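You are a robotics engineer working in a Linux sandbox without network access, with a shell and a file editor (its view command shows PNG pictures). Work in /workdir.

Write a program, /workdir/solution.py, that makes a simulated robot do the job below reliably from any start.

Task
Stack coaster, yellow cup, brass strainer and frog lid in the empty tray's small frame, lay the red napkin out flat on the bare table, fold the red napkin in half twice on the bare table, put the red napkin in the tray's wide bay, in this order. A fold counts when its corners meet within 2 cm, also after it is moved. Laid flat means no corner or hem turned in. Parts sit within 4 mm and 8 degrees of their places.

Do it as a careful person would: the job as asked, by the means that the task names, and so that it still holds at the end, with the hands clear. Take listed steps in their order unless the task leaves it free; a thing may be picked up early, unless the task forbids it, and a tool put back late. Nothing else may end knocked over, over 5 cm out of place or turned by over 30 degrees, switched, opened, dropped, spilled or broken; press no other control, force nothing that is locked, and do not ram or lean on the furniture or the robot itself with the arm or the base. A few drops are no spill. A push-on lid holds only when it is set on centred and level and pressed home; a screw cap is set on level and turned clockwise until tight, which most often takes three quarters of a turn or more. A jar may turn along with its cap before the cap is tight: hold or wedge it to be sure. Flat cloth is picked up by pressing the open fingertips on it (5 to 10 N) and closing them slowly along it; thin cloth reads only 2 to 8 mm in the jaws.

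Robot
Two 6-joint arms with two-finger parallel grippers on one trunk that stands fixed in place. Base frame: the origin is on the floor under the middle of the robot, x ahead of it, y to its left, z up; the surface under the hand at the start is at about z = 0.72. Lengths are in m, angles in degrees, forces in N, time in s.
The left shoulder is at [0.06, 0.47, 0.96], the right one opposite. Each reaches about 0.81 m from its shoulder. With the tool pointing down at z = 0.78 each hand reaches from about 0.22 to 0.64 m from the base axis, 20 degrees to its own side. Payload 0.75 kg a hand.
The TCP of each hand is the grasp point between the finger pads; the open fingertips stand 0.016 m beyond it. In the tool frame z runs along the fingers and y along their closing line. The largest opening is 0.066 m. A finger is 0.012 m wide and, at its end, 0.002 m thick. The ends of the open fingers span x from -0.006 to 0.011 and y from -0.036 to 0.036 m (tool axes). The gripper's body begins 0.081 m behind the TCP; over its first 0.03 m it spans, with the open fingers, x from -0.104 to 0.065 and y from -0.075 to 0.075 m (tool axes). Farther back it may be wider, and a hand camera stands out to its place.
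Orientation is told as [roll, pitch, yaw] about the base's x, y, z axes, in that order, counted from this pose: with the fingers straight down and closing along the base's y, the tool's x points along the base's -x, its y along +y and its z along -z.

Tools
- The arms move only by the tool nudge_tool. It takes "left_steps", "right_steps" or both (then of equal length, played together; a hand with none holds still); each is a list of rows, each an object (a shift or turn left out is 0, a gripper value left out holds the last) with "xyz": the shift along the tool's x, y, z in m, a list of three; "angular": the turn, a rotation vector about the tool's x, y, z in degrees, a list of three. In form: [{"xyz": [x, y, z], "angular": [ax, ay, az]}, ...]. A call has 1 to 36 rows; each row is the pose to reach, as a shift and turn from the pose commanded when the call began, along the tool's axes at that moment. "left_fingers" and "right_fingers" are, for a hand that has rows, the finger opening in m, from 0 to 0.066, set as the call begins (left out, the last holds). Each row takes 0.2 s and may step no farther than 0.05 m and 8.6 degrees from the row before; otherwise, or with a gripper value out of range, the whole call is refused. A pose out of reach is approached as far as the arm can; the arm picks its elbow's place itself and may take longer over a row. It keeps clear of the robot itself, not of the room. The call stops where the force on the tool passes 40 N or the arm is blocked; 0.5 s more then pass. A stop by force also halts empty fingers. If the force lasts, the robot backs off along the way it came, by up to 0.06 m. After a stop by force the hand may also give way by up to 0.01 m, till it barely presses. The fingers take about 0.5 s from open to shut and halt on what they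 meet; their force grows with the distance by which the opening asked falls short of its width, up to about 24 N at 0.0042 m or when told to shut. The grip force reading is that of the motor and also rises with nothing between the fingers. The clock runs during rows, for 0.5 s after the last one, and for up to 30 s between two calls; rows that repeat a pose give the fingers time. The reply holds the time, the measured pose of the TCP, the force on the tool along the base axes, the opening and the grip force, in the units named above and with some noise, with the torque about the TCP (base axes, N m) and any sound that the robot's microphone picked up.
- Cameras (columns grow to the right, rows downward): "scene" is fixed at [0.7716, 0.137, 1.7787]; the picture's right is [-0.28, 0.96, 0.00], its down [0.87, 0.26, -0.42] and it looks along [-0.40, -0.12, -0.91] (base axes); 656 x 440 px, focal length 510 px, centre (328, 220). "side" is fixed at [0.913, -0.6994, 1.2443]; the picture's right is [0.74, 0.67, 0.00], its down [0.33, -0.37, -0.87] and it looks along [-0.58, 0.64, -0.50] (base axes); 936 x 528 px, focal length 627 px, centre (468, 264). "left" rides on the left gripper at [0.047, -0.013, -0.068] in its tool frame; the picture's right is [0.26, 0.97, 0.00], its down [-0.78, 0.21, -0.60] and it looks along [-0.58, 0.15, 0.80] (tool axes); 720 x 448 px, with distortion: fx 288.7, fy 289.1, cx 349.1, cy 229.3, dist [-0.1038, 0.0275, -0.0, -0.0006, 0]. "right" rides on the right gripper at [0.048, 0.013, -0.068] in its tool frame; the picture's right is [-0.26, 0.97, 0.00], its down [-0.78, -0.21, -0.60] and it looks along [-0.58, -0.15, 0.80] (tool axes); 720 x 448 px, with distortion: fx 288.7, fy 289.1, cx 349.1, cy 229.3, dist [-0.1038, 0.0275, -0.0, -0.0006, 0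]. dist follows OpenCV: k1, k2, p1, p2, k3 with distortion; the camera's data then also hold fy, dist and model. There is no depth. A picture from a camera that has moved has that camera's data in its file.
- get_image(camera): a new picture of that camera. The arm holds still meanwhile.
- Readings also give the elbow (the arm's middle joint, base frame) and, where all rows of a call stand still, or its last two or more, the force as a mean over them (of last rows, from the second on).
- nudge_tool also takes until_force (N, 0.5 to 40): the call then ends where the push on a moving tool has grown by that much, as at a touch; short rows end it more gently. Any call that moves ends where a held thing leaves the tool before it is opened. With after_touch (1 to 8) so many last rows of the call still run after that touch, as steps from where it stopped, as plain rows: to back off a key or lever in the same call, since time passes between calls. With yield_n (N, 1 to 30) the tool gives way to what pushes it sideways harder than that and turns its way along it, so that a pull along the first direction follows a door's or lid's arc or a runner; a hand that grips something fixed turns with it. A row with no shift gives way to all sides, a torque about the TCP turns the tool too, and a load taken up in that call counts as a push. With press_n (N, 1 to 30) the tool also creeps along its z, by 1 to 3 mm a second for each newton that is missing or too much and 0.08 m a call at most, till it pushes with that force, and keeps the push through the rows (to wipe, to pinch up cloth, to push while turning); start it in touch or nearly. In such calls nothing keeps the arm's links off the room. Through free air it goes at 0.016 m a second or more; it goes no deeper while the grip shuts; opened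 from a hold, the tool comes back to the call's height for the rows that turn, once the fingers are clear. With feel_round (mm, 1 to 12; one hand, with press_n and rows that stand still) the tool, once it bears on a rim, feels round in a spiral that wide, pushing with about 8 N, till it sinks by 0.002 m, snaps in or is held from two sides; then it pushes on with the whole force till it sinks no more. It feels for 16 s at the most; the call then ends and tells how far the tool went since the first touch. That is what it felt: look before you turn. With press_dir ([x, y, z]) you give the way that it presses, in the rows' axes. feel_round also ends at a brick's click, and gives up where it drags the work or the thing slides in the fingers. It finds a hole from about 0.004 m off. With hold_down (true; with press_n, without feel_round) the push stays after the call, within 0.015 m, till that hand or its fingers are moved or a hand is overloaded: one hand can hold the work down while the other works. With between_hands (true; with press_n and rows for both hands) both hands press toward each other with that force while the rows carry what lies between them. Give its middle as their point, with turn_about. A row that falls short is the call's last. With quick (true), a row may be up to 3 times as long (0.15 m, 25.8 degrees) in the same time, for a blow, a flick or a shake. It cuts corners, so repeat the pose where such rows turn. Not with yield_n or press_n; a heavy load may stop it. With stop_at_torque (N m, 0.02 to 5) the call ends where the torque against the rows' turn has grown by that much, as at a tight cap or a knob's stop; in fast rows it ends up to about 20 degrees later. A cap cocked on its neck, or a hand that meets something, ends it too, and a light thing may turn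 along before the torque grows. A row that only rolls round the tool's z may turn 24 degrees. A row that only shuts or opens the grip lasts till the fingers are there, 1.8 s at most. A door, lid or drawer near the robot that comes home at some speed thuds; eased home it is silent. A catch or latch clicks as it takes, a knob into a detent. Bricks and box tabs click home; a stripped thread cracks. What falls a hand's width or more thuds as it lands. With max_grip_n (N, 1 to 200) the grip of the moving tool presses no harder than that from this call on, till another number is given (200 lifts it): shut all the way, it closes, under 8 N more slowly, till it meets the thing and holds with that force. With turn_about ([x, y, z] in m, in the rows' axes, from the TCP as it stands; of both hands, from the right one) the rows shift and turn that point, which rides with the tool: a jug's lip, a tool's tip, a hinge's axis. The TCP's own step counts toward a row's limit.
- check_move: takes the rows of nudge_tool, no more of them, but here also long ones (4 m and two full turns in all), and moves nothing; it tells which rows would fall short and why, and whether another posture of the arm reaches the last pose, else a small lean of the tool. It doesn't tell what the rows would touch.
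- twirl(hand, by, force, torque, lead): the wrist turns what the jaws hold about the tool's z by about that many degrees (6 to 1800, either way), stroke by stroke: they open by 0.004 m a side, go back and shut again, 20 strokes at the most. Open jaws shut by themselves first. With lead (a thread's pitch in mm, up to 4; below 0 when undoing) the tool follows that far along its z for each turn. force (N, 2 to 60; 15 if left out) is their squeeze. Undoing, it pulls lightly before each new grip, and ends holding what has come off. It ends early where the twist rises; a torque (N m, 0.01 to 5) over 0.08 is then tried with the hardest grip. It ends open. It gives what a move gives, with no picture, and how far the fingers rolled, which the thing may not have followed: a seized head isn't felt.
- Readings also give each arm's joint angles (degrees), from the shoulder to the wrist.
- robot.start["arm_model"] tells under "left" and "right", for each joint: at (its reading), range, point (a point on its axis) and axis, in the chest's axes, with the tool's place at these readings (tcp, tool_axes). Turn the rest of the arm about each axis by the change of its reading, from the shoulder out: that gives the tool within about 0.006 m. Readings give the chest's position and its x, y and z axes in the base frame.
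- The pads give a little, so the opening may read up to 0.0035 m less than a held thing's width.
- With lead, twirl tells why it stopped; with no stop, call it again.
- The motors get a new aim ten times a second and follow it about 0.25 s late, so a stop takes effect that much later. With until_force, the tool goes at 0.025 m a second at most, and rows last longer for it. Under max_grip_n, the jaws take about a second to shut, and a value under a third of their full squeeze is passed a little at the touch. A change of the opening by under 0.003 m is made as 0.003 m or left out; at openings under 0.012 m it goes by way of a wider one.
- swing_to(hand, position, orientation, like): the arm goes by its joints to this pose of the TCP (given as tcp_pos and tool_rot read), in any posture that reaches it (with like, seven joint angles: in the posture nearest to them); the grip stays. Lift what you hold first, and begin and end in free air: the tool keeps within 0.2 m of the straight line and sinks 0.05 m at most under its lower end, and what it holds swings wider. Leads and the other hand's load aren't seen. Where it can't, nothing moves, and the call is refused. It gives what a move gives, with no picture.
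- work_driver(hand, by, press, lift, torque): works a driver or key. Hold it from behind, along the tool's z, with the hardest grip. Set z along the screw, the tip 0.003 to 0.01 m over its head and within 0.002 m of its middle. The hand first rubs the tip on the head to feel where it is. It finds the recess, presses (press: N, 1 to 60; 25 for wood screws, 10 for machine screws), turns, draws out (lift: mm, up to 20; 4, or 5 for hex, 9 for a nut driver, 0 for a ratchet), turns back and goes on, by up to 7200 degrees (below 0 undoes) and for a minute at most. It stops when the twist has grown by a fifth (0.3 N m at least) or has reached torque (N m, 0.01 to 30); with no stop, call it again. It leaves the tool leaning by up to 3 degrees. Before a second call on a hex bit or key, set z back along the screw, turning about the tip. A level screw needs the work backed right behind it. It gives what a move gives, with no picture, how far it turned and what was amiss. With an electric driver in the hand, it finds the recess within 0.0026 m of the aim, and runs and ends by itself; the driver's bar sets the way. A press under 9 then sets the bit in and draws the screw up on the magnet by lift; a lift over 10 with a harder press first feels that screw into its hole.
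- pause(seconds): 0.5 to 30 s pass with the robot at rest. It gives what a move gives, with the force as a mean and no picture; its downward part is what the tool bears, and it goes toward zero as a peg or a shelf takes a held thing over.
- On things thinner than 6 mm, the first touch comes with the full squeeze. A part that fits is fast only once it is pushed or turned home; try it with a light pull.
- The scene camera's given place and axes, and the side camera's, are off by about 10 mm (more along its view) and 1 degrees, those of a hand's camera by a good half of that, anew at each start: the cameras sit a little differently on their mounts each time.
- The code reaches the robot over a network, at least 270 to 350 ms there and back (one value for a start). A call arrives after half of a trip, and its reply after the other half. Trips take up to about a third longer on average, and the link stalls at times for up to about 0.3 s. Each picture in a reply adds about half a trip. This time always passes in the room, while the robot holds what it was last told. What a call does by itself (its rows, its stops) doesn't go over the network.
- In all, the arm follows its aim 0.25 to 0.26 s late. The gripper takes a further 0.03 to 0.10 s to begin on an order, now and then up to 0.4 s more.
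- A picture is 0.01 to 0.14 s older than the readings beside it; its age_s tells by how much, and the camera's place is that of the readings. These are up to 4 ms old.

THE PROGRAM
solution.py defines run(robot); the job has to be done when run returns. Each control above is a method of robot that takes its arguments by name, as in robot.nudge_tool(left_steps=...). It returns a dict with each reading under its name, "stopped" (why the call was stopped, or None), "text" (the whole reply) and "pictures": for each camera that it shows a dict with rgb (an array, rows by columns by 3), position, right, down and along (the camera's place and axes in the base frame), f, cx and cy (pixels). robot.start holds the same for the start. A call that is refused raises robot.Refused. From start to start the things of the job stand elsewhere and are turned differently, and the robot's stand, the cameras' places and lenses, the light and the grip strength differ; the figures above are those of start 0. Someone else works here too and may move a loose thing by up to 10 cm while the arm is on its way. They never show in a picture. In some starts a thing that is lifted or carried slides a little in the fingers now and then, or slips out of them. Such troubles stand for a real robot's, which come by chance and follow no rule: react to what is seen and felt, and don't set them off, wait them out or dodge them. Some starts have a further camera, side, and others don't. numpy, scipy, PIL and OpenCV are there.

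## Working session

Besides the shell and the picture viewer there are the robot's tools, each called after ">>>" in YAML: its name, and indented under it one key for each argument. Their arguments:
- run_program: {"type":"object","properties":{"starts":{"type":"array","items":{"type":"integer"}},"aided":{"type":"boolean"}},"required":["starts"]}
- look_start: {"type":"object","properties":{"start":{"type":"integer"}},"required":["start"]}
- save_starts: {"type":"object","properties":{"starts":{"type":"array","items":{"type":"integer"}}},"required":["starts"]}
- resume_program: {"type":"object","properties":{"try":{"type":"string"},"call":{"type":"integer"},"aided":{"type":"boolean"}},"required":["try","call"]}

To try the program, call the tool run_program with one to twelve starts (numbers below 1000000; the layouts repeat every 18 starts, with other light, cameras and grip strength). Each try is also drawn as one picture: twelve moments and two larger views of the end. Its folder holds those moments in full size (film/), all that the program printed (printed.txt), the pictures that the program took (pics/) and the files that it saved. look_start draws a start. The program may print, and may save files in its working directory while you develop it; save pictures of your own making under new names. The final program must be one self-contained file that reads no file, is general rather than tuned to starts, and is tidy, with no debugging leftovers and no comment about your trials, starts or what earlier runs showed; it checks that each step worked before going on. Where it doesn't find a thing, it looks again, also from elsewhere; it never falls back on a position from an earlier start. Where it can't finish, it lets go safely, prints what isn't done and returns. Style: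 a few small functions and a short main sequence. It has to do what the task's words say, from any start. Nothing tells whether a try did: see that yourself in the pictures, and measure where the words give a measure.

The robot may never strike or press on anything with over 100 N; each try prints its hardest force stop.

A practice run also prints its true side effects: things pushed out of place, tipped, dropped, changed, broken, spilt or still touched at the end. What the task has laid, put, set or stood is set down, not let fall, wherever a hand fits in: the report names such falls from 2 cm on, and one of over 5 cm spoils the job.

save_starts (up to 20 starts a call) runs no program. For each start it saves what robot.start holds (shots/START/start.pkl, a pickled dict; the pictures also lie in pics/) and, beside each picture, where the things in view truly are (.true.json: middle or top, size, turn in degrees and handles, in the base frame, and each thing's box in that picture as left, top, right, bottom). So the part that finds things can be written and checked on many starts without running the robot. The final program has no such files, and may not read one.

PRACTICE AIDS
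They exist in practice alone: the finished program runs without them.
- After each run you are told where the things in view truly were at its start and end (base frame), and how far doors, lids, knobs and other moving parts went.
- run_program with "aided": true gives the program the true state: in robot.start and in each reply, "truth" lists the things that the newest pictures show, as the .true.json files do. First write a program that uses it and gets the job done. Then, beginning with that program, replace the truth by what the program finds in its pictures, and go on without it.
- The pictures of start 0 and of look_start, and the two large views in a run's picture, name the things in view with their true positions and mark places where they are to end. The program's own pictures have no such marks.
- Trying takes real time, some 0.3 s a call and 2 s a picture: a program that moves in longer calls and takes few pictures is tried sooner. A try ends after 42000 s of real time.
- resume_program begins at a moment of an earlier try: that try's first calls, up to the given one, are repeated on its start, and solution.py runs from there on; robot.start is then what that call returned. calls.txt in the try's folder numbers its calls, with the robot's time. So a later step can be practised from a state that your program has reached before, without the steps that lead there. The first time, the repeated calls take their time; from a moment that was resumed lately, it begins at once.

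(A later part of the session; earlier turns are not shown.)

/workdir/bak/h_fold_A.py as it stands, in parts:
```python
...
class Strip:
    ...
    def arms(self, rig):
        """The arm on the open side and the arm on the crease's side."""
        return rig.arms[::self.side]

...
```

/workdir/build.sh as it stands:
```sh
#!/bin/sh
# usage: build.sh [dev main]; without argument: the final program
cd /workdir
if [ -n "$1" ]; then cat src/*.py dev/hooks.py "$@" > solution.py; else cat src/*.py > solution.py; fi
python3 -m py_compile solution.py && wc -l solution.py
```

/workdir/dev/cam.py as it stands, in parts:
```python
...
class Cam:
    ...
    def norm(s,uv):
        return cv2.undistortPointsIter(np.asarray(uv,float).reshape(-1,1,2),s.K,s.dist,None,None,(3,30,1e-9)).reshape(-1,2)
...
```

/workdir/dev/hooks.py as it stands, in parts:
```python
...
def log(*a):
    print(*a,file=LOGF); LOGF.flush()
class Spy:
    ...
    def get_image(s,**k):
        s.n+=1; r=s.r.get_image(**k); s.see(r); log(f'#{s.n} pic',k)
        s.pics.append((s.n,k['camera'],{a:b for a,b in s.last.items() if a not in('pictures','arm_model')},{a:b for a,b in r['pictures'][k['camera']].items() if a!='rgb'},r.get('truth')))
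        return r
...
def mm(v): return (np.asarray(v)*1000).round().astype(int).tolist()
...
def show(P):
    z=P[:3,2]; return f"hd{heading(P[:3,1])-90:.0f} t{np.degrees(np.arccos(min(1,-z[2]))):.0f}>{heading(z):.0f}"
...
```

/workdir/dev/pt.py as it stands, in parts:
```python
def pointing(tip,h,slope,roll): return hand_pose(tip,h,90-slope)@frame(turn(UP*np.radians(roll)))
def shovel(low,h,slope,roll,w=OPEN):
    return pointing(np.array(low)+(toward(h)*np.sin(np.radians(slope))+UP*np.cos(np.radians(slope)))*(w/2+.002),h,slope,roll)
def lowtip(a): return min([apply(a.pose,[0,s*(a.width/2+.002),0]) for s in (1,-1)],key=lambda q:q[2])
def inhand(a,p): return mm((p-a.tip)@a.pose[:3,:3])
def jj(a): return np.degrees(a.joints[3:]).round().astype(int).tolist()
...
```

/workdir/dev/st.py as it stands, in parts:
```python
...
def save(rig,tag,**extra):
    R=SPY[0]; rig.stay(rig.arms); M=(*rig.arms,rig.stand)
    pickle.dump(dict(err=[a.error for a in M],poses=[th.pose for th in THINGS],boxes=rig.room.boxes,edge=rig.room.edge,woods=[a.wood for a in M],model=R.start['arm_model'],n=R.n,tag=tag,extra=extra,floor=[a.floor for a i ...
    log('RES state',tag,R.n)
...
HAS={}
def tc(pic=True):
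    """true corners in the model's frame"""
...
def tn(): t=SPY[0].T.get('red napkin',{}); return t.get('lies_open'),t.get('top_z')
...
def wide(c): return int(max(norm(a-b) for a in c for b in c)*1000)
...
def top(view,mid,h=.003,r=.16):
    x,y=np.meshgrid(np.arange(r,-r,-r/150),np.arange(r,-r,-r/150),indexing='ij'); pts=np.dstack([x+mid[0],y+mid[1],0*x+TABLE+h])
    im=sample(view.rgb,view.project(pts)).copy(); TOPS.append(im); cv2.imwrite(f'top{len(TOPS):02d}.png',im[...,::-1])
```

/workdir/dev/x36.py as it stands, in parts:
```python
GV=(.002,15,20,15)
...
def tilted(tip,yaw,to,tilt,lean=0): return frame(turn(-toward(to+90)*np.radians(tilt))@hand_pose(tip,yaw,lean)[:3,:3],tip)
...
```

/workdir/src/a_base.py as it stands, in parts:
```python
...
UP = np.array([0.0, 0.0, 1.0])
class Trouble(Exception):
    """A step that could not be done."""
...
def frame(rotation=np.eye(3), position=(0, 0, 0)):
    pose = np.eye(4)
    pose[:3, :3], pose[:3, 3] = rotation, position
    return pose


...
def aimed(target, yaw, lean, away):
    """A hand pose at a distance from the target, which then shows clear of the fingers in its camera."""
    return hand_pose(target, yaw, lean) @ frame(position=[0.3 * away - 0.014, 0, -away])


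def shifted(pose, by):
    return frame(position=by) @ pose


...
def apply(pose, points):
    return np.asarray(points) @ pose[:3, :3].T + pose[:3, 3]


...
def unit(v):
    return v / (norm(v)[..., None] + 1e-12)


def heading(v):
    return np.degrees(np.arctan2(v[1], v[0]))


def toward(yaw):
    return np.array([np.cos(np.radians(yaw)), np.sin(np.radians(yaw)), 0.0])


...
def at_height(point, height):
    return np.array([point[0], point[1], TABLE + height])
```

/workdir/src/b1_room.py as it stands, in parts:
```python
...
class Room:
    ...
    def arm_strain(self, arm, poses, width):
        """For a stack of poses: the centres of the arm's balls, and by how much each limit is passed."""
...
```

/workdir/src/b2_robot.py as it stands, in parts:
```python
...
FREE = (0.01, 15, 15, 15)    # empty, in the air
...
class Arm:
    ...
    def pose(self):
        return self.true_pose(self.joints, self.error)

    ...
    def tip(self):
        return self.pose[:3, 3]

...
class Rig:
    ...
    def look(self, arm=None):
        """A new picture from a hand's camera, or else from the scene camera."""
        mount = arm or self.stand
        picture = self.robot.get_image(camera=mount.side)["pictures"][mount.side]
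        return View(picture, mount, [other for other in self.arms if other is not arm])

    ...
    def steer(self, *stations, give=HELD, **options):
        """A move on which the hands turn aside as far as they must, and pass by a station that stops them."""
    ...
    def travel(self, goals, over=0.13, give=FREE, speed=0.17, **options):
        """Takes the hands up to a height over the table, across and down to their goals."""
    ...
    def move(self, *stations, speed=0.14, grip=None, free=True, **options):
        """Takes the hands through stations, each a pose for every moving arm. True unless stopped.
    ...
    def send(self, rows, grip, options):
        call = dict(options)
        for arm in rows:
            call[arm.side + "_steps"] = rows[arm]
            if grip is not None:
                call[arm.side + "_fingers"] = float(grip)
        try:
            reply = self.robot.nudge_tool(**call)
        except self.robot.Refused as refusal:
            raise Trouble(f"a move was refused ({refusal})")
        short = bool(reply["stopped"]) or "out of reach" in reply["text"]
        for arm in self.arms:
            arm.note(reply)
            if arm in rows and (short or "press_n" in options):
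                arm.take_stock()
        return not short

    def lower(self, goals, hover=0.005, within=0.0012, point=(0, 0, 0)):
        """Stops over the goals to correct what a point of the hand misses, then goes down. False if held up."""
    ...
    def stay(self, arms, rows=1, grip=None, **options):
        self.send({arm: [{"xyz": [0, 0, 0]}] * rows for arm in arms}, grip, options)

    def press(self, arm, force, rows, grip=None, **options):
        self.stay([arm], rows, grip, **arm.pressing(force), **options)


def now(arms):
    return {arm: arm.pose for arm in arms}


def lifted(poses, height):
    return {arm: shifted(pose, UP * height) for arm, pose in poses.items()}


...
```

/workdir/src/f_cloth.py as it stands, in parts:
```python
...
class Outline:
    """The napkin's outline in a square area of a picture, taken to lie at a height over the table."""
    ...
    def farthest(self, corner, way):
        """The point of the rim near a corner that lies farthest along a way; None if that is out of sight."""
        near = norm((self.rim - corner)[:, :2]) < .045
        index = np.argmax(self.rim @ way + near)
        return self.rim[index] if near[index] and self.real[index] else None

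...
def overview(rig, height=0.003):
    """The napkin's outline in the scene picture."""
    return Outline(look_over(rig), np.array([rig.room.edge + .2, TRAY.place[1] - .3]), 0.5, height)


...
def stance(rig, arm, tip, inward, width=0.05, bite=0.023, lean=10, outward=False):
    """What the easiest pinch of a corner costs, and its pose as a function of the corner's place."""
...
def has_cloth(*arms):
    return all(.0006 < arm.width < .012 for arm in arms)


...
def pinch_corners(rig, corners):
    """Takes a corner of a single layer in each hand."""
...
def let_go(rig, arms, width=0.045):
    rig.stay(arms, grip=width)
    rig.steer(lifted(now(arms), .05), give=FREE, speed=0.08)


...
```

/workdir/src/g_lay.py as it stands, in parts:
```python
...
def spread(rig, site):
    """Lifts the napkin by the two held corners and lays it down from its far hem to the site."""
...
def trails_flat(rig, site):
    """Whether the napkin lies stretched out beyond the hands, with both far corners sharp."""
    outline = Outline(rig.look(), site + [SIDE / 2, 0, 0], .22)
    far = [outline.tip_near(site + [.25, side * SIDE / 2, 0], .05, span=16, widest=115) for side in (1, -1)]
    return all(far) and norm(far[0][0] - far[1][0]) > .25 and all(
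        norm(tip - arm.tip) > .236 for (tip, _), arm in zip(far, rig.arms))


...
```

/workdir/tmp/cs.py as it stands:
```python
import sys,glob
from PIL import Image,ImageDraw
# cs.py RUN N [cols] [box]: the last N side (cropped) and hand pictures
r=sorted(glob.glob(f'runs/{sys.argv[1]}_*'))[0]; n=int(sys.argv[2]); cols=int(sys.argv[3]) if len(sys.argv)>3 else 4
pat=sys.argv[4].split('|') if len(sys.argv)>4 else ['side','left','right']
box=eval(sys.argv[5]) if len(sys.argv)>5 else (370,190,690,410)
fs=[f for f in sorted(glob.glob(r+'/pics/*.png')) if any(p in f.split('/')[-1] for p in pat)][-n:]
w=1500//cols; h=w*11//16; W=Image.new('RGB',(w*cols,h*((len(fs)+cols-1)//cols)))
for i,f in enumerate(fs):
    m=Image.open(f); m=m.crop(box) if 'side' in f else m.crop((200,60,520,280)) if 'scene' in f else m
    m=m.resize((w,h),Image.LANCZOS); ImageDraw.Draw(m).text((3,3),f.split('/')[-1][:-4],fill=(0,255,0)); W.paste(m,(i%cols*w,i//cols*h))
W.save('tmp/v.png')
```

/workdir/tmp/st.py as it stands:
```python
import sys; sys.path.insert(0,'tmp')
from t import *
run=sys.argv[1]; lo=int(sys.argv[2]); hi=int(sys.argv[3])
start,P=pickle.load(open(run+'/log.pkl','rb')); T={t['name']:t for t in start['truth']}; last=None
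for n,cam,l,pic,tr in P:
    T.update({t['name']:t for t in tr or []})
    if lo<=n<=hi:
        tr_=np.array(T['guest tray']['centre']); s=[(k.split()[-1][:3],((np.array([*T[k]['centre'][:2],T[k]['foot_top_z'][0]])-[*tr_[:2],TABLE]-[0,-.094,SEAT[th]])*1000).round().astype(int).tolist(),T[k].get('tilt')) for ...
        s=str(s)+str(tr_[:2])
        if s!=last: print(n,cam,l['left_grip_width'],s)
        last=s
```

View /workdir/tmp/v.png

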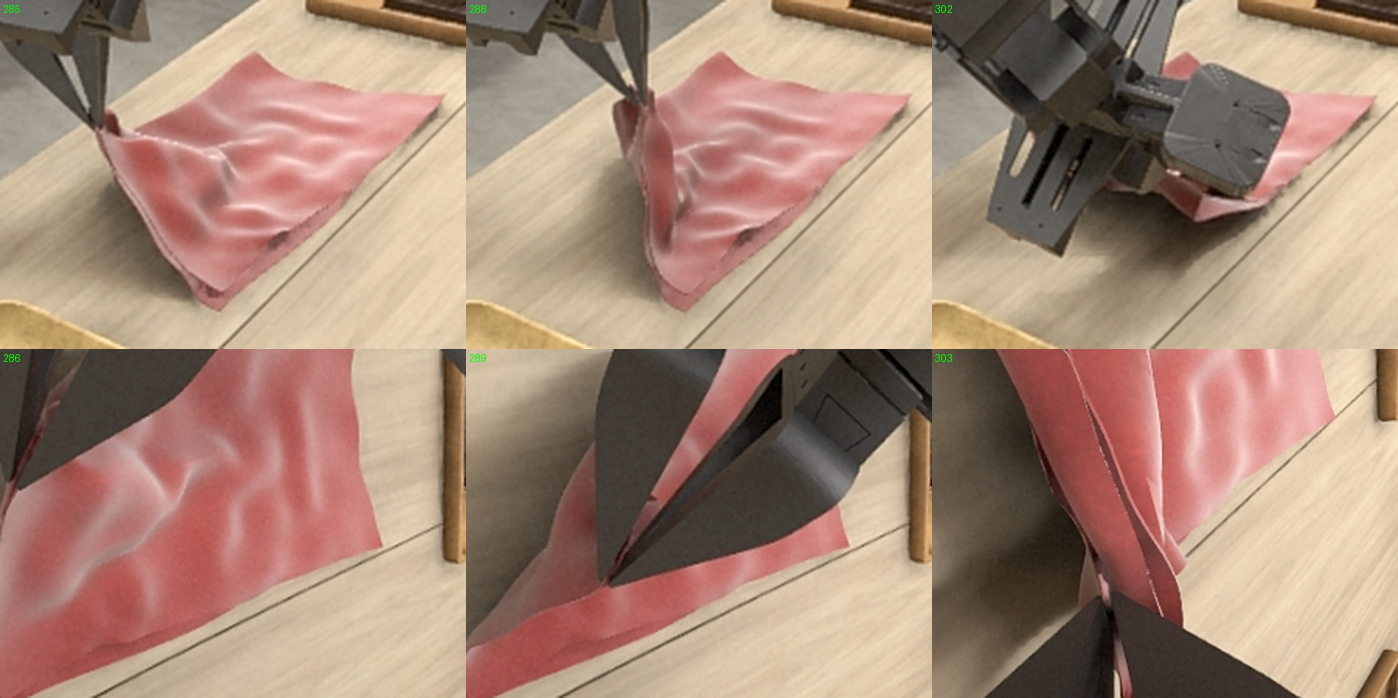

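```bash
cd /workdir && python3 - <<'E'
import re
s=open('src/b2_robot.py').read()
s=s.replace('''            if arm in rows and (short or "press_n" in options):''','''            if reply["stopped"] or (arm in rows and (short or "press_n" in options)):''')
open('src/b2_robot.py','w').write(s)
E
cat > dev/x41.py <<'E'
def strip2(side):
    c=tc(False); o=HAS['o1']; far,near=HAS.get('pairs',[[o[1],o[0]],[o[3],o[2]]])[::side]; D=c[near].mean(0); u=unit((c[far].mean(0)-D)*[1,1,0])
    return at_height(D,0),u,np.cross(UP,u)*side,near,far
def km(R,rig,Q):
    side=Q.get('side',1); A,B=rig.arms[::side]; c0=tc(); D,u,v,near,far=HAS['fr']=strip2(side); UV=lambda p:mm(np.asarray(p)@np.array([u,v,UP]).T)
    log('RES pair',mm(D),round(heading(u)),UV(c0[near]-D),UV(c0[far]-D))
    rig.travel({B:pointing(D-u*.04+v*.02+UP*.07,heading(u),45,90*side)},grip=.04)
    guess=D+v*.14; rig.travel({A:aimed(guess,heading(-u),20,.09)},grip=.04); ol=Outline(rig.look(A),guess,.07,.006)
    rim=ol.rim[ol.real&(norm((ol.rim-guess)[:,:2])<.06)]; end=min(rim[rim@v>max(rim@v)-.025]@u); out=max(rim[rim@u<end+.035]@v); M=at_height(u*end+v*out,0); log('RES M',UV(M-D)); HAS['M']=M
    w,tilt=Q.get('wM',.032),Q.get('tilt',25)
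    def P(d,z,lean):
        g=tilted([0,0,0],heading(-u),heading(-v),tilt,lean); low=min([apply(g,[x,y*(w/2+.002),0]) for x in (-.006,.011) for y in (1,-1)],key=lambda q:q[2])
        return shifted(g,M+u*Q.get('along',.026)+v*d+UP*z-low)
    lean=next((l for l in range(5,46,5) if rig.room.arm_strain(A,P(.012,0,l)[None],w)[1].max()<-.002),45)
    rig.steer({A:P(.012,.03,lean)},give=GV,grip=w); rig.lower({A:P(.008,.002,lean)},hover=.012,within=.003); rig.move({A:P(-Q.get('deep',.002),.002,lean)},speed=.04,free=False); tc()
    rig.stay([A],grip=0,max_grip_n=200); c=tc(); log('RES M pinch',A.width,lean,UV(A.tip-M),UV(A.tip-D),'moved',UV((c-c0)[near])); HAS['earM']=(A.tip-M)@u
    if not has_cloth(A): raise Trouble('no cloth')
def kd(R,rig,Q):
    side=Q.get('side',1); A,B=rig.arms[::side]; D,u,v,near,far=HAS['fr']; c0=tc(False); UV=lambda p:mm(np.asarray(p)@np.array([u,v,UP]).T); t0=at_height(A.tip,0)
    MH=lambda a,b,z,yaw=10,t=30:{A:tilted(t0+u*a+v*b+UP*z,heading(-u)+side*yaw,heading(-v)-side*20,t)}
    slope,w,h=Q.get('slope',45),Q.get('wg',.044),heading(u)+side*Q.get('skew',0)
    F=lambda p,back=0,w=w:{B:shovel(p,h,slope,90*side,w)@frame(position=[0,0,-back])}
    rig.steer(*[MH(*p) for p in Q.get('lifts',[(.004,-.002,.04),(.012,-.005,.072)])],give=GV,speed=.06); c=tc(); R.get_image(camera=B.side); log('RES lift',UV(A.tip-D),UV(c[near]-D),UV((c-c0)[far]))
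    R.get_image(camera='scene'); T=at_height(c[near].mean(0),0); e=unit((A.tip-u*HAS['earM']-T)*[1,1,0]); n=np.cross(e,UP)*side; G=lambda s,d,z=Q.get('zc',.003):T+e*(s-.0025)+n*d+UP*z
    s0,d0=Q.get('enter',(.034,.015)); rig.steer(F(G(s0,-.012,.008),.015),give=(.001,3,3,3),speed=.06,grip=w); rig.move(F(G(s0,-.008,.005)),speed=.04); R.get_image(camera=B.side); rig.move(F(G(s0,d0)),speed=.04,free=False)
    c=tc(); R.get_image(camera=B.side); log('RES enter',UV(lowtip(B)-T),UV(c[near]-T),UV(G(s0,d0)-T))
    s1,d1=Q.get('trace',(.02,.017)); rig.move(F(G(s1,d1)),speed=.03,free=False); c=tc(); R.get_image(camera=B.side); log('RES trace',UV(lowtip(B)-T),UV(c[near]-T))
    rig.stay([B],grip=0,max_grip_n=200); c=tc(); R.get_image(camera=B.side); log('RES shut',B.width,UV(B.tip-T),UV(c[near]-T),'in',[inhand(B,p) for p in c[near]],jj(B))
    save(rig,'kd',o1=HAS['o1'],fr=HAS['fr'],earM=HAS['earM'])
def kt(R,rig,Q):
    side=Q.get('side',1); A,B=rig.arms[::side]; D,u,v,near,far=HAS['fr']; c=tc(); ih=(c[near].mean(0)-B.tip)@B.pose[:3,:3]; mar,ear,earM=-ih[0],-ih[2],HAS['earM']; log('RES ears',mm([mar,ear,earM]))
    def st(O,u,a,z,f,out=0):
        """O: far open corner; a: how far the held hem is short of it, at height z; f: share of the flip"""
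        v=np.cross(UP,u)*side; tilt=np.interp(f,[0,.5,1],[45,0,-Q.get('t1',30)]); way=u*np.cos(f*np.pi)-UP*np.sin(f*np.pi); p=at_height(O,z)-u*a
        return {B:pointing(p+v*mar+way*ear,heading(u),90-tilt,90*side),A:tilted(p+v*Q.get('span',.122)+way*earM,heading(-u)+side*Q.get('yawM',170)*f,heading(-v)-side*20,30)}
    u1=toward(90*side); O=at_height([c[far].mean(0)[0],Q.get('ye',-.0)*side],0); UV=lambda p:mm(np.asarray(p)@np.array([u1,np.cross(UP,u1)*side,UP]).T); E=lambda c:UV(c[far+near]-at_height(c[far].mean(0),0))
    here=(O-B.tip)@u1; O0=O+np.array([B.tip[0]+mar-O[0],0,0])
    rig.steer(st(O0,u1,here+.01,.07,.15),st(O,u1,here+.06,.1,.25),st(O,u1,.21,.115,.3),give=GV,speed=.07); c0=c=tc(); log('RES dragged',UV(c[far]-O),[inhand(B,p) for p in c[near]],[a.width for a in rig.arms],[show(a.pose) for a in rig.arms])
    view=rig.look(); R.get_image(camera=B.side); R.get_image(camera=A.side); Fo=at_height(c[far].mean(0),0); v1=np.cross(UP,u1)*side; ol=Outline(view,Fo+v1*.07,.12,.005); o2,m2=ol.farthest(Fo,u1-v1),ol.farthest(Fo+v1*.135,u1+v1); log('RES far end',UV(o2-Fo),UV(m2-Fo))
    u2=np.cross(unit((m2-o2)*[1,1,0]),UP)*side; u2=unit(u2+u1)
    for k,way in enumerate(Q.get('arc',[[(.17,.125,.4),(.135,.13,.5)],[(.1,.11,.62),(.065,.082,.72)],[(.035,.052,.82),(.012,.03,.92)],[(0,.016,1)]])):
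        rig.steer(*[st(c[far].mean(0),u2,*p) for p in way],give=GV,speed=.06); c=tc(); log('RES turn',k,UV((c-c0)[far]),E(c)[2:],UV(B.tip-c[far].mean(0)),[show(a.pose) for a in rig.arms])
        if k>=2: R.get_image(camera='scene'); R.get_image(camera=A.side); R.get_image(camera=B.side)
    rig.stay([A],grip=.024); rig.steer({A:shifted(A.pose,v1*.025+UP*.04)},speed=.06,give=FREE); c=tc(); log('RES M open',E(c))
    rig.stay([B],grip=Q.get('op',.016)); c=tc(); log('RES open',E(c))
    rig.steer({B:shifted(B.pose,u1*.03+UP*.004)},speed=.04,give=GV); c=tc(); log('RES out',E(c)); rig.steer(lifted(now([B]),.07),give=FREE)
    ol=overview(rig); c=tc(); log('RES F2',E(c),wide(c),tn()); top(rig.look(),ol.middle,.006,.12); save(rig,'c2',o1=HAS['o1'])
E
./build.sh dev/st.py dev/pt.py dev/x36.py dev/x41.py; echo "dict(do='km kd kt')" > dev/q.txt
```

```text
2029 solution.py
```

>>> resume_program:
  try: "runs/167_start77"
  call: 225
  aided: true

```text
start 77: the program ran to its end; ended at 497 s after 63 calls; force stops 0; side effects: none; picture: runs/190_start77/film.png
truly, at the start (base frame, m): wooden coaster middle [0.535, 0.364, 0.728], turned 6.0 degrees; yellow guest cup middle [0.655, 0.22, 0.745], turned 102.0 degrees; brass strainer middle [0.438, 0.171, 0.736], turned 28.0 degrees; frog lid middle [0.332, 0.219, 0.737], turned -62.0 degrees; red napkin middle [0.416, -0.261, 0.738], its own corners [[0.35, -0.178, 0.749], [0.328, -0.314, 0.748], [0.483, -0.345, 0.725], [0.498, -0.195, 0.73]], 31% lying open; bare table top [0.493, 0.14, 0.72], turned -90.0 degrees; tray's wide bay top [0.385, 0.464, 0.726], turned -90.0 degrees; guest tray middle [0.385, 0.42, 0.728], turned -90.0 degrees; bamboo dish middle [0.419, -0.262, 0.731], turned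 -97.0 degrees; spare wooden slat middle [0.692, 0.485, 0.886], turned -90.0 degrees; white tea cup middle [0.702, 0.558, 0.872], turned 145.0 degrees; purple-banded tea cup middle [0.665, 0.635, 0.876], turned 171.0 degrees; white-rimmed tasting cup middle [0.795, 0.253, 0.754], turned -160.0 degrees
truly, at the end (base frame, m): wooden coaster middle [0.385, 0.326, 0.734], turned 90.0 degrees; yellow guest cup middle [0.386, 0.325, 0.765], turned 50.0 degrees; brass strainer middle [0.385, 0.324, 0.784], turned 41.0 degrees; frog lid middle [0.385, 0.323, 0.811], turned -25.0 degrees; red napkin middle [0.415, -0.051, 0.725], its own corners [[0.477, 0.025, 0.722], [0.466, 0.018, 0.721], [0.482, 0.012, 0.726], [0.477, 0.024, 0.723]], 28% lying open; bare table top [0.493, 0.14, 0.72], turned -90.0 degrees; tray's wide bay top [0.385, 0.464, 0.726], turned -90.0 degrees; bamboo dish middle [0.419, -0.262, 0.731], turned -97.0 degrees; guest tray middle [0.385, 0.42, 0.728], turned -90.0 degrees
```

```bash
cd /workdir; grep ^RES runs/190_*/dev.txt | cut -c1-330; python3 tmp/cs.py 190 20 5 'side' 330,190,650,410
```

```text
RES Q dict(do='km kd kt')
RES pair [469, -65, 720] 95 [[3, -1, 7], [-3, 1, 3]] [[281, -6, 12], [275, 6, 4]]
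RES M [-20, 129, 0]
RES M pinch 0.002 10 [15, -18, 13] [-6, 112, 13] moved [[1, 0, 0], [0, -1, 0]]
RES lift [9, 106, 67] [[0, 16, 6], [-6, 14, 1]] [[-3, -2, -1], [-2, -2, 0]]
RES enter [15, 32, 3] [[14, 3, 9], [10, 8, 2]] [14, 32, 3]
RES trace [17, 19, 2] [[14, -3, 17], [13, -4, 2]]
RES shut 0.0022 [33, 18, 19] [[29, -2, 32], [30, -6, 20]] in [[-20, 6, -13], [-24, -2, -4]] [69, 38, -23]
RES state kd 253
RES ears [22, 7, 15]
RES dragged [[13, -21, 11], [9, -11, 4]] [[-16, 5, -12], [-22, 0, -3]] [0.002, 0.0022] ['hd-44 t53>-44', 'hd0 t18>91']
RES far end [-4, -7, 5] [-6, 125, 5]
RES turn 0 [[0, 1, 2], [0, 1, 0]] [[-127, 13, 137], [-133, 2, 127]] [-132, 25, 112] ['hd-9 t36>-25', 'hd1 t0>-167']
RES turn 1 [[1, 2, 3], [0, 1, 0]] [[-56, 16, 95], [-62, 5, 87]] [-65, 27, 69] ['hd29 t30>-18', 'hd1 t11>-53']
RES turn 2 [[9, 3, 2], [8, 2, 0]] [[-17, 14, 47], [-22, 2, 42]] [-25, 22, 20] ['hd60 t33>-6', 'hd3 t20>-13']
RES turn 3 [[23, 5, -4], [19, 3, -2]] [[-13, 18, 34], [-16, 5, 30]] [-21, 23, 10] ['hd63 t36>20', 'hd6 t25>-7']
RES M open [[4, -5, 7], [-4, 4, 1], [-22, 7, 36], [-26, -6, 32]]
RES open [[3, -5, 7], [-3, 5, 1], [-12, 2, 33], [-20, -8, 26]]
RES out [[3, -5, 7], [-3, 5, 1], [-2, -3, 19], [-10, -10, 14]]
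RES F2 [[4, -6, 2], [-4, 5, 1], [3, -6, 3], [-9, -11, 6]] 17 (0.28, 0.742)
RES state c2 288
```

View /workdir/tmp/v.png

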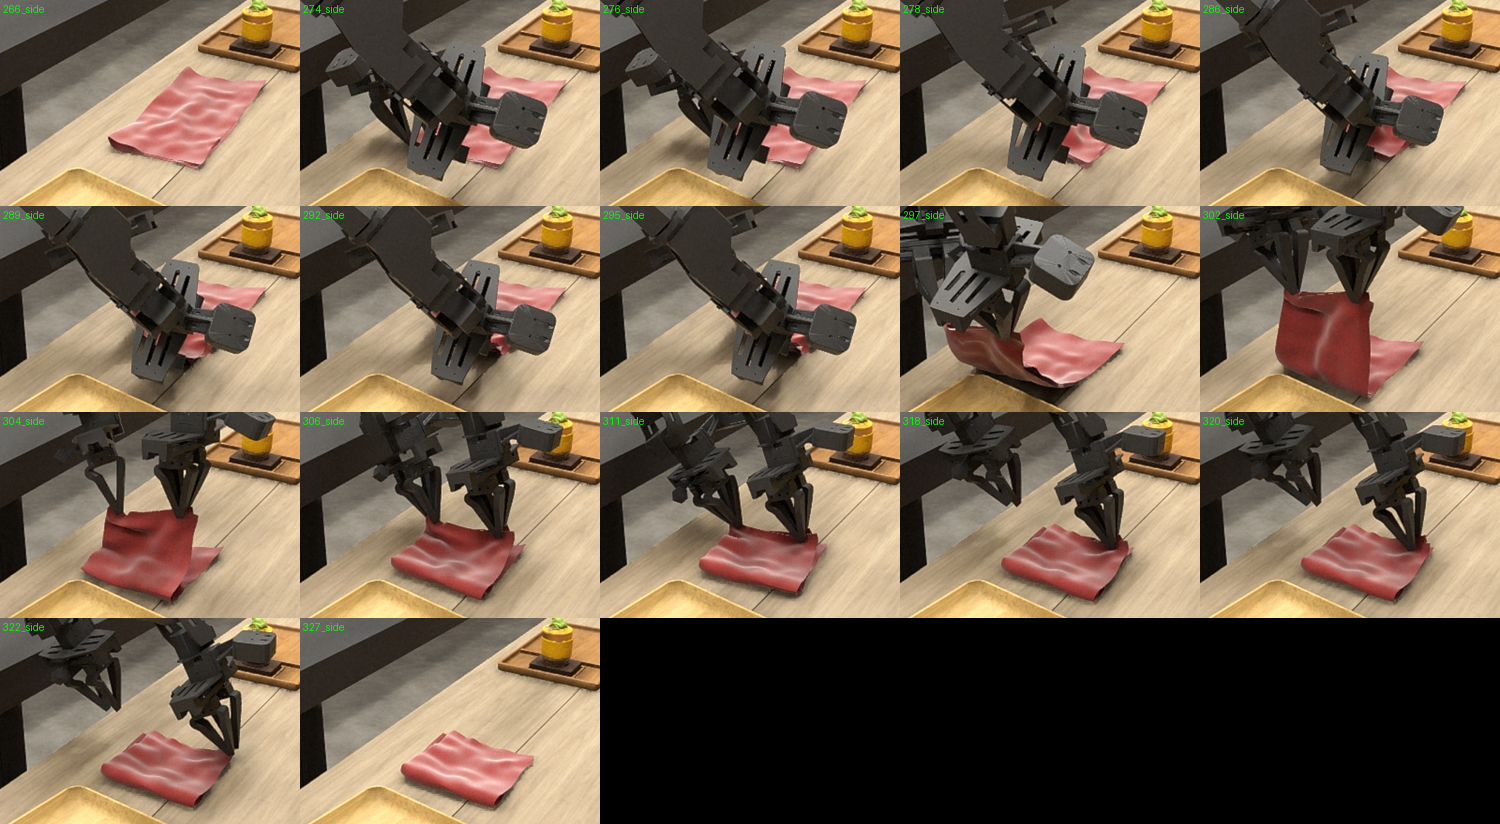

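```bash
cd /workdir; cp dev/x41.py bak/x41_190.py; grep -h "RES laid" runs/16[07]_*/dev.txt | cut -c1-200; grep  "RES F1" runs/16[07]_*/dev.txt | cut -c1-200; diff bak/src_166/g_lay.py src/g_lay.py | head -150
```

```text
RES laid [260, 261, 258, 266] true [267, 267, 266, 267] [1, 16, 4, 7] (0.92, 0.737)
RES laid [264, 261, 263, 270] true [269, 268, 267, 273] [5, 9, 7, 5] (0.93, 0.732)
RES laid [264, 250, 258, 271] true [261, 258, 267, 275] [19, 1, 1, 3] (0.94, 0.739)
RES laid [257, 247, 262, 266] true [268, 265, 264, 275] [6, 1, 3, 2] (0.92, 0.735)
RES laid [263, 250, 266, 272] true [262, 255, 272, 273] [22, 1, 6, 2] (0.93, 0.742)
RES laid [268, 259, 274, 272] true [273, 261, 277, 275] [13, 11, 3, 1] (0.97, 0.733)
RES laid [252, 243, 267, 270] true [266, 259, 273, 275] [15, 1, 7, 2] (0.91, 0.735)
RES laid [261, 248, 265, 271] true [259, 256, 268, 276] [19, 1, 5, 4] (0.93, 0.739)
RES laid [265, 258, 261, 265] true [273, 269, 264, 271] [10, 1, 2, 10] (0.95, 0.731)
RES laid [0, 1, 2, 3] [270, 262, 242, 276] [381, 361] [11, 1, 1, 1] (0.92, 0.741)
RES laid [0, 1, 2, 3] [268, 266, 262, 276] [387, 371] [11, 3, 8, 1] (0.93, 0.734)
RES laid [0, 1, 2, 3] [269, 258, 262, 277] [387, 367] [12, 7, 7, 1] (0.91, 0.734)
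RES laid [0, 1, 2, 3] [269, 268, 269, 274] [388, 376] [9, 11, 7, 4] (0.93, 0.732)
RES laid [0, 1, 2, 3] [265, 258, 258, 276] [383, 364] [15, 18, 6, 1] (0.92, 0.739)
RES laid [1, 2, 3, 0] [271, 267, 268, 272] [371, 390] [1, 8, 4, 5] (0.93, 0.731)
RES laid [1, 2, 3, 0] [265, 270, 251, 273] [366, 383] [7, 1, 1, 5] (0.94, 0.738)
RES laid [0, 1, 2, 3] [266, 270, 270, 276] [388, 378] [11, 5, 1, 3] (0.94, 0.735)
RES laid [1, 2, 3, 0] [268, 270, 264, 273] [374, 386] [4, 6, 3, 5] (0.93, 0.732)
runs/160_start54/dev.txt:RES F1 True T-B left [8, 13, 7] right [17, 23, 4] B [119, 133, 5] [105, -145, 4]
runs/160_start55/dev.txt:RES F1 True T-B left [5, 8, 3] right [7, 12, 10] B [122, 135, 4] [115, -143, 2]
runs/160_start57/dev.txt:RES F1 True T-B left [-4, -11, 9] right [7, -4, 0] B [125, 152, 1] [123, -127, 1]
runs/160_start58/dev.txt:RES F1 True T-B left [7, -17, 2] right [6, -15, -4] B [114, 142, 1] [92, -134, 5]
runs/160_start59/dev.txt:RES F1 True T-B left [1, -11, 7] right [4, -6, 3] B [122, 150, 1] [123, -130, 4]
runs/160_start60/dev.txt:RES F1 True T-B left [-2, -10, 4] right [4, -6, 3] B [131, 147, 1] [120, -130, 1]
runs/160_start61/dev.txt:RES F1 True T-B left [2, 0, 8] right [22, -3, 2] B [126, 133, 1] [107, -141, 3]
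runs/160_start62/dev.txt:RES F1 True T-B left [1, -6, 9] right [4, -5, 0] B [121, 143, 1] [119, -133, 5]
runs/160_start63/dev.txt:RES F1 True T-B left [3, -12, 10] right [12, 0, 3] B [126, 144, 1] [115, -136, 7]
runs/167_start67/dev.txt:RES F1 True T-B left [8, -3, 3] right [28, 5, -6]
runs/167_start69/dev.txt:RES F1 False T-B left [233, -15, -6] right [247, -18, 6]
runs/167_start69/dev.txt:RES F1 False T-B left [248, -19, -7] right [247, -25, 2]
runs/167_start70/dev.txt:RES F1 True T-B left [10, 2, 7] right [13, 6, 6]
runs/167_start70/dev.txt:RES F1 True T-B left [9, -14, -2] right [-1, -14, 5]
runs/167_start71/dev.txt:RES F1 True T-B left [10, 12, 4] right [9, 11, 9]
runs/167_start73/dev.txt:RES F1 True T-B left [-2, 9, 3] right [-2, 10, -2]
runs/167_start76/dev.txt:RES F1 True T-B left [39, -12, -26] right [10, -23, 0]
runs/167_start77/dev.txt:RES F1 True T-B left [11, 6, 8] right [2, 6, 4]
3a4,9
> # Corners that trail over the table come to lie flat. So the hands lay the napkin down toward the robot
> # by its near corners; where those are not to be had, they first lay it down the other way round.
> 
> # Stations of a held hem on its way down: distance from the end, height, and lean of the hands.
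> LAY = [(.34, .245, 55), (.205, .21, 35), (.125, .16, 20), (.055, .08, 10), (.012, .025, 10)]
> 
21,28c27,35
< def take_wad(rig, arm, wad, yaw):
<     """Pinches a wad of the heaped napkin lightly, at about this heading."""
<     options = [(abs(turn_) + lean, hand_pose(wad, yaw + turn_, lean)) for turn_ in range(-70, 71, 10) for lean in range(0, 41, 5)]
<     over = rig.room.arm_strain(arm, np.array([pose for _, pose in options]), .06)[1].max(1)
<     goal = options[np.argmin([cost for cost, _ in options] + 1e4 * np.maximum(over + .008, 0))][1]
<     rig.travel({arm: shifted(goal, UP * .07)}, grip=.06, max_grip_n=12)
<     if rig.room.top_near(wad, 0) > TABLE and not still_there(DISH, rig.look(arm)):
<         return False
---
> def cheapest(rig, arm, options, width):
>     """Of these poses, each with a cost, the best one that the arm can take. Or None."""
>     over = rig.room.arm_strain(arm, np.array([pose for _, pose in options]), width)[1].max(1)
>     best = np.argmin([cost for cost, _ in options] + 1e4 * np.maximum(over + .008, 0))
>     return options[best][1] if over[best] < .003 else None
> 
> 
> def pinch_wad(rig, arm, goal):
>     """Presses the open fingertips on the cloth below them and shuts them."""
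32c39
<     return arm.width > .002
---
>     return arm.width > .0006
35c42
< def draw_out(rig, site):
---
> def draw_out(rig, outline, site):
38c45,51
<     if take_wad(rig, arm, at_height(overview(rig, .02).middle + toward(yaw - 10) * .043, .008), yaw):
---
>     wad = at_height(outline.middle + toward(yaw - 10) * .043, .008)
>     goal = cheapest(rig, arm, [(abs(turn_) + lean, hand_pose(wad, yaw + turn_, lean))
>                                for turn_ in range(-70, 71, 10) for lean in range(0, 41, 5)], .06)
>     if goal is None:
>         raise Trouble("cannot reach the napkin in the dish")
>     rig.travel({arm: shifted(goal, UP * .07)}, grip=.06, max_grip_n=12)
>     if still_there(DISH, rig.look(arm)) and pinch_wad(rig, arm, goal):
50,56c63,99
< def flat_corners(outline):
<     """The napkin's corners if it lies flat, with each of them sharp; else None."""
<     corners = outline.corners()
<     sides, diagonals = (norm(corners - np.roll(corners, step, 0)) for step in (1, 2))
<     sharp = all(outline.tip_near(corner, .008, span=16, widest=115) for corner in corners)
<     return corners if sharp and sides.min() > .24 and diagonals.min() > .355 and outline.area > .064 else None
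< 
---
> def far_grips(rig, outline, site):
>     """Pinches near the napkin's two far corners, or one pinch where both hands do not fit or reach."""
>     goals = {}
>     for arm, side in sorted(zip(rig.arms, (1, -1)), key=lambda hand: -hand[1] * site[1]):
>         goal = cheapest(rig, arm, [(lean / 2 - 1000 * point @ toward(55 * side),
>                                     hand_pose(at_height(point, .003), heading(point - arm.shoulder) * .8, lean))
>                                    for point in [outline.middle, *outline.inner] for lean in (0, 15, 30)], .04)
>         if goal is not None and rig.ease([{**goals, arm: goal}], (0, 0, 0, 0), .04)[1] < .003:
>             goals[arm] = goal
>     if not goals:
>         raise Trouble("cannot reach the napkin")
>     return goals
> 
> 
> def shake_out(rig, outline, site):
>     """Lifts the napkin by the top layer of its far side, and lays it down away from the robot."""
>     goals = far_grips(rig, outline, site)
>     rig.travel(lifted(goals, .06), grip=.04, max_grip_n=200)
>     held = [arm for arm, goal in goals.items() if pinch_wad(rig, arm, goal)]
>     if len(held) == len(goals):
>         half = norm(held[0].tip - held[-1].tip) / 2
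>         way = [{arm: hand_pose(site + [SIDE - back, half * side, height], -30 * side, 10)
>                 for arm, side in zip(rig.arms, (1, -1)) if arm in held} for back, height, _ in [(.34, .32, 0), *LAY]]
>         rig.steer(lifted(now(held), .05), speed=0.08)
>         rig.steer(lifted(now(held), .2), way[0], give=(0.003, 15, 20, 15), free=False)
>         rig.steer(*way[1:], give=(0.003, 15, 20, 15), speed=0.1, free=False)
>     let_go(rig, list(goals))
> 
> 
> def near_hem(rig, outline):
>     """Two neighbouring corners on the near or right side that the left and the right hand can take. Or None."""
>     tips = outline.tips(widest=112)
>     pairs = [(left, right) for left, right in zip(tips, tips[1:] + tips[:1])
>              if -140 < heading(right[0] - left[0]) < -10 and .12 < norm(right[0] - left[0]) < .3
>              and rig.room.bare([left[0], right[0]], .012)
>              and all(stance(rig, arm, *tip)[0] < NO_WAY for arm, tip in zip(rig.arms, (left, right)))]
>     return max(pairs, key=lambda pair: pair[1][0] @ toward(-98), default=None)
58,61d100
< def right_corner(rig, outline):
<     """The corner for the right hand: on the bare table, in its reach and farthest to the near right. Or None."""
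<     tips = [tip for tip in outline.tips(widest=110) if rig.room.bare([tip[0]], .012) and stance(rig, rig.right, *tip)[0] < NO_WAY]
<     return max(tips, key=lambda tip: tip[0] @ toward(-98), default=None)
63,65c102,103
< 
< def take_in_turn(rig, outline, corner):
<     """Pinches the right corner, pulls the near hem straight by it, and pinches the corner at the hem's other end."""
---
> def take_in_turn(rig, first, other):
>     """Pinches a corner with the right hand, pulls a hem straight by it, and pinches the hem's other end."""
67,68c105
<     other = outline.rim[np.argmax(outline.rim @ toward(heading(corner[0] - outline.middle) - 85))]
<     if not pinch_corners(rig, {right: corner}):
---
>     if not pinch_corners(rig, {right: first}):
70,75c107,111
<     way = min(heading(right.tip - other), -55)
<     goal = at_height(other + toward(way) * max(norm(right.tip - other), .25), .025)
<     goal[2] += rig.room.top_near(goal, .05) - TABLE
<     rig.steer(lifted(now([right]), goal[2] - right.tip[2]), {right: hand_pose(goal, way + 135, 10)}, speed=0.08)
<     corner = Outline(rig.look(), other, .12).tip_near(other, .06)
<     return bool(corner) and pinch_corners(rig, {left: (corner[0], heading(right.tip - corner[0]) + 45)}) and has_cloth(right)
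---
>     way = heading(right.tip - other[0]) - P.get('swing', 0)
>     goal = at_height(other[0] + toward(way) * max(norm(right.tip - other[0]), .235), P.get('lift', .05))
>     rig.steer(lifted(now([right]), .035), {right: hand_pose(goal, way + 135, 10)}, speed=0.08)
>     other = Outline(rig.look(), other[0], .16).tip_near(other[0], .1)
>     return bool(other) and pinch_corners(rig, {left: (other[0], heading(right.tip - other[0]) + 45)}) and has_cloth(right)
80c116
<     far = min(.345, .675 - site[0])
---
>     far = min(LAY[0][0], .67 - site[0])
82c118
<     rig.steer(hem(rig, site, 0, .08, .15), hem(rig, site, 0, .2, .31, 35), hem(rig, site, 0, far, .30, 55),
---
>     rig.steer(hem(rig, site, .08, .15, 10), hem(rig, site, .2, .31, 35), hem(rig, site, far + .005, .30, 55),
84,85c120
<     rig.steer(*[hem(rig, site, 0, *station) for station in ((far - .005, .245, 55), (.205, .21, 35), (.125, .16, 20),
<                                                             (.055, .08), (.012, .025))],
---
>     rig.steer(*[hem(rig, site, min(ahead, far), height, lean) for ahead, height, lean in LAY],
87c122
<     rig.steer(hem(rig, site, 0, .002, .006), speed=0.06, free=False)
---
>     rig.steer(hem(rig, site, .002, .006, 10), speed=0.06, free=False)
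97a133,140
> def lies_flat(outline, site):
>     """Whether the napkin lies flat at the site, with each of its corners sharp."""
>     corners = outline.corners()
>     sides, diagonals = (norm(corners - np.roll(corners, step, 0)) for step in (1, 2))
>     return (all(outline.tip_near(corner, .008, span=16, widest=115) for corner in corners) and outline.area > .064
>             and sides.min() > .24 and diagonals.min() > .355 and norm(corners[:2].mean(0) - site) < .05)
> 
> 
99,113c142,159
<     """Lays the napkin out flat and returns its corners."""
<     for attempt in range(5):
<         outline = overview(rig)
```

```bash
cd /workdir && cat > dev/x42.py <<'E'
def relay(R,rig,Q):
    c=tc(); o=HAS['o1']; L,Rr=rig.arms; near={L:o[0],Rr:o[2]}
    if not pinch_corners(rig,{a:(at_height(c[near[a]],.003),heading(c.mean(0)-c[near[a]])) for a in near}): raise Trouble('no cloth')
    site=at_height([Q.get('xs',.365),.03],0); spread(rig,site); log('RES trails',trails_flat(rig,site)); let_go(rig,rig.arms); c=tc(); log('RES relaid',mm(c[o]-site),tn()); save(rig,'laid2',o1=o)
def tent(R,rig,Q):
    o=HAS['o1']; L,Rr=rig.arms; near={L:o[0],Rr:o[2]}; c0=tc(); w=Q.get('w',.046); G={}
    for a,k in zip(rig.arms,(1,-1)): G[a]=stance(rig,a,at_height(c0[near[a]],0),-45*k,w,Q.get('bite',.036),5)[1](at_height(c0[near[a]],0))
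    rig.travel(lifted(G,.04),over=.07,grip=w,max_grip_n=200); rig.lower(G,hover=.02,within=.002)
    for a,g in G.items():
        rig.press(a,7,3); rig.press(a,7,2,grip=Q.get('shut',0)); c=tc(); l=[a.width,mm(c[near[a]]-at_height(c0[near[a]],0))]
        rig.move({a:shifted(a.pose,UP*.008)},speed=.04); rig.stay([a],grip=Q.get('wo',.016)); log('RES tent',show(g),*l)
    rig.steer(lifted(now(G),.06),give=FREE,speed=.06); c=tc(); R.get_image(camera='left'); R.get_image(camera='right'); log('RES tents',[mm(c[i]-at_height(c0[i],0)) for i in near.values()],tn())
def s1(R,rig,Q):
    o=HAS['o1']; L,Rr=rig.arms; near={L:o[0],Rr:o[2]}; S={L:1,Rr:-1}; c0=tc(False); w,slope,hd=Q.get('wg',.056),Q.get('slope',45),Q.get('hd',5)
    F=lambda d,s,z:{a:shovel(at_height(c0[near[a]]+[d,-k*(s-.0025),0],z),-hd*k,slope,-90*k,w) for a,k in S.items()}; rel=lambda c:[(mm(lowtip(a)-at_height(c0[near[a]],0)),mm(c[near[a]]-at_height(c0[near[a]],0))) for a in S]
    rig.travel(F(-.015,0,.05),over=.1,grip=w); rig.steer(F(-.015,0,.012),give=GV,speed=.05); rig.move(F(-.008,.002,.004),speed=.04); c=tc(); R.get_image(camera='left'); R.get_image(camera='right'); log('RES before',rel(c),[show(a.pose) for a in S])
    rig.move(F(*Q.get('deep',(.02,.015)),.003),speed=.03,free=False); c=tc(); R.get_image(camera='left'); R.get_image(camera='right'); log('RES in',rel(c))
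    rig.stay(rig.arms,grip=0); c=tc(); R.get_image(camera='left'); R.get_image(camera='right'); log('RES shut',[(a.width,inhand(a,c[near[a]])) for a in S]); save(rig,'s1',o1=o)
    if not has_cloth(*S): raise Trouble('no cloth')
def t1(R,rig,Q):
    o=HAS['o1']; L,Rr=rig.arms; near={L:o[0],Rr:o[2]}; far={L:o[1],Rr:o[3]}; S={L:1,Rr:-1}; c=tc(); ih={a:(c[near[a]]-a.tip)@a.pose[:3,:3] for a in S}; FF=[o[1],o[3]]
    def st(T,a,z,f):
        u=np.cross(unit((T[0]-T[1])*[1,1,0]),UP); v=np.cross(UP,u); way=u*np.cos(f*np.pi)-UP*np.sin(f*np.pi); p=at_height(T.mean(0),z)-u*a
        return {x:pointing(p+v*k*(Q.get('half',.136)+ih[x][0])-way*ih[x][2],heading(u),np.interp(f,[0,.3,.5,1],[45,75,90,90+Q.get('t1',25)]),-90*k) for x,k in S.items()}
    T=np.array([[Q.get('xf',.47),Q.get('yf',.045)+.135*k,0] for k in (1,-1)]); E=lambda c:[mm(c[near[a]]-c[far[a]]) for a in S]
    rig.steer(lifted(now(S),.03),st(T,.15,.09,.15),st(T,.21,.115,.3),give=GV,speed=.08); c0=c=tc(); R.get_image(camera='scene'); log('RES dragged',mm((c[FF]-T)[:,:2]),[(a.width,inhand(a,c[near[a]]),show(a.pose)) for a in S])
    for k,way in enumerate(Q.get('arc',[[(.17,.128,.4),(.137,.137,.5)],[(.1,.115,.62),(.065,.085,.72)],[(.035,.052,.82),(.012,.03,.92)],[(0,.014,1)]])):
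        rig.steer(*[st(c0[FF],*p) for p in way],give=GV,speed=.07); c=tc(); log('RES turn',k,mm((c-c0)[FF]),E(c),[mm(a.tip-c[far[a]]) for a in S],[show(a.pose) for a in S])
    R.get_image(camera='scene'); R.get_image(camera='left'); R.get_image(camera='right')
    rig.stay(rig.arms,grip=.016); c=tc(); log('RES open',E(c)); rig.steer({a:shifted(a.pose,[.025,0,.004]) for a in S},speed=.04,give=GV); rig.steer(lifted(now(S),.07),give=FREE)
    ol=overview(rig); c=tc(); log('RES F1',E(c),mm((c-c0)[FF]),tn()); top(rig.look(),ol.middle); HAS['pairs']=[[o[0],o[1]],[o[2],o[3]]]; save(rig,'c1',o1=o,pairs=HAS['pairs'])
E
./build.sh dev/st.py dev/pt.py dev/x36.py dev/x41.py dev/x42.py; echo "dict(do='relay tent s1 t1')" > dev/q.txt
```

```text
2060 solution.py
```

>>> resume_program:
  try: "runs/167_start77"
  call: 193
  aided: true

```text
start 77: the program ran to its end; ended at 439 s after 56 calls; force stops 0; side effects: guest napkin is still touched; picture: runs/191_start77/film.png
truly, at the start (base frame, m): wooden coaster middle [0.535, 0.364, 0.728], turned 6.0 degrees; yellow guest cup middle [0.655, 0.22, 0.745], turned 102.0 degrees; brass strainer middle [0.438, 0.171, 0.736], turned 28.0 degrees; frog lid middle [0.332, 0.219, 0.737], turned -62.0 degrees; red napkin middle [0.416, -0.261, 0.738], its own corners [[0.35, -0.178, 0.749], [0.328, -0.314, 0.748], [0.483, -0.345, 0.725], [0.498, -0.195, 0.73]], 31% lying open; bare table top [0.493, 0.14, 0.72], turned -90.0 degrees; tray's wide bay top [0.385, 0.464, 0.726], turned -90.0 degrees; guest tray middle [0.385, 0.42, 0.728], turned -90.0 degrees; bamboo dish middle [0.419, -0.262, 0.731], turned -97.0 degrees; spare wooden slat middle [0.692, 0.485, 0.886], turned -90.0 degrees; white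 tea cup middle [0.702, 0.558, 0.872], turned 145.0 degrees; purple-banded tea cup middle [0.665, 0.635, 0.876], turned 171.0 degrees; white-rimmed tasting cup middle [0.795, 0.253, 0.754], turned -160.0 degrees
truly, at the end (base frame, m): wooden coaster middle [0.385, 0.326, 0.734], turned 90.0 degrees; yellow guest cup middle [0.386, 0.325, 0.765], turned 50.0 degrees; brass strainer middle [0.385, 0.324, 0.784], turned 41.0 degrees; frog lid middle [0.385, 0.323, 0.811], turned -25.0 degrees; red napkin middle [0.471, 0.03, 0.724], its own corners [[0.593, 0.189, 0.723], [0.33, 0.145, 0.724], [0.365, -0.091, 0.749], [0.609, -0.089, 0.723]], 89% lying open; bare table top [0.493, 0.14, 0.72], turned -90.0 degrees; tray's wide bay top [0.385, 0.464, 0.726], turned -90.0 degrees; bamboo dish middle [0.419, -0.262, 0.731], turned -97.0 degrees; guest tray middle [0.385, 0.42, 0.728], turned -90.0 degrees; gift box middle [0.62, -0.43, 0.768], turned -85.0 degrees; box lid middle [0.62, -0.43, 0.806], turned -85.0 degrees
```

```bash
cd /workdir; grep ^RES runs/191_*/dev.txt | cut -c1-330; python3 tmp/cs.py 191 25 5 'side|left|right' 360,190,680,410
```

```text
RES Q dict(do='relay tent s1 t1')
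RES trails True
RES relaid [[-19, 136, 1], [246, 157, 3], [-10, -132, 5], [254, -119, 3]] (0.9, 0.742)
RES state laid2 213
RES tent hd-45 t5>-45 0.002 [4, -8, 10]
RES tent hd45 t5>45 0.0022 [1, 12, 20]
RES tents [[-16, -17, 4], [5, 0, 24]] (0.87, 0.746)
RES before [([-7, 20, 17], [0, 0, 4]), ([-5, -15, 11], [0, 0, 24])] ['hd39 t34>-8', 'hd-43 t38>6']
RES in [([-7, 20, 17], [0, 0, 4]), ([-1, -14, 12], [0, 0, 24])]
RES shut [(0.0, [13, 18, 16]), (0.002, [14, 1, -9])]
RES state s1 248
RES Trouble no cloth
```

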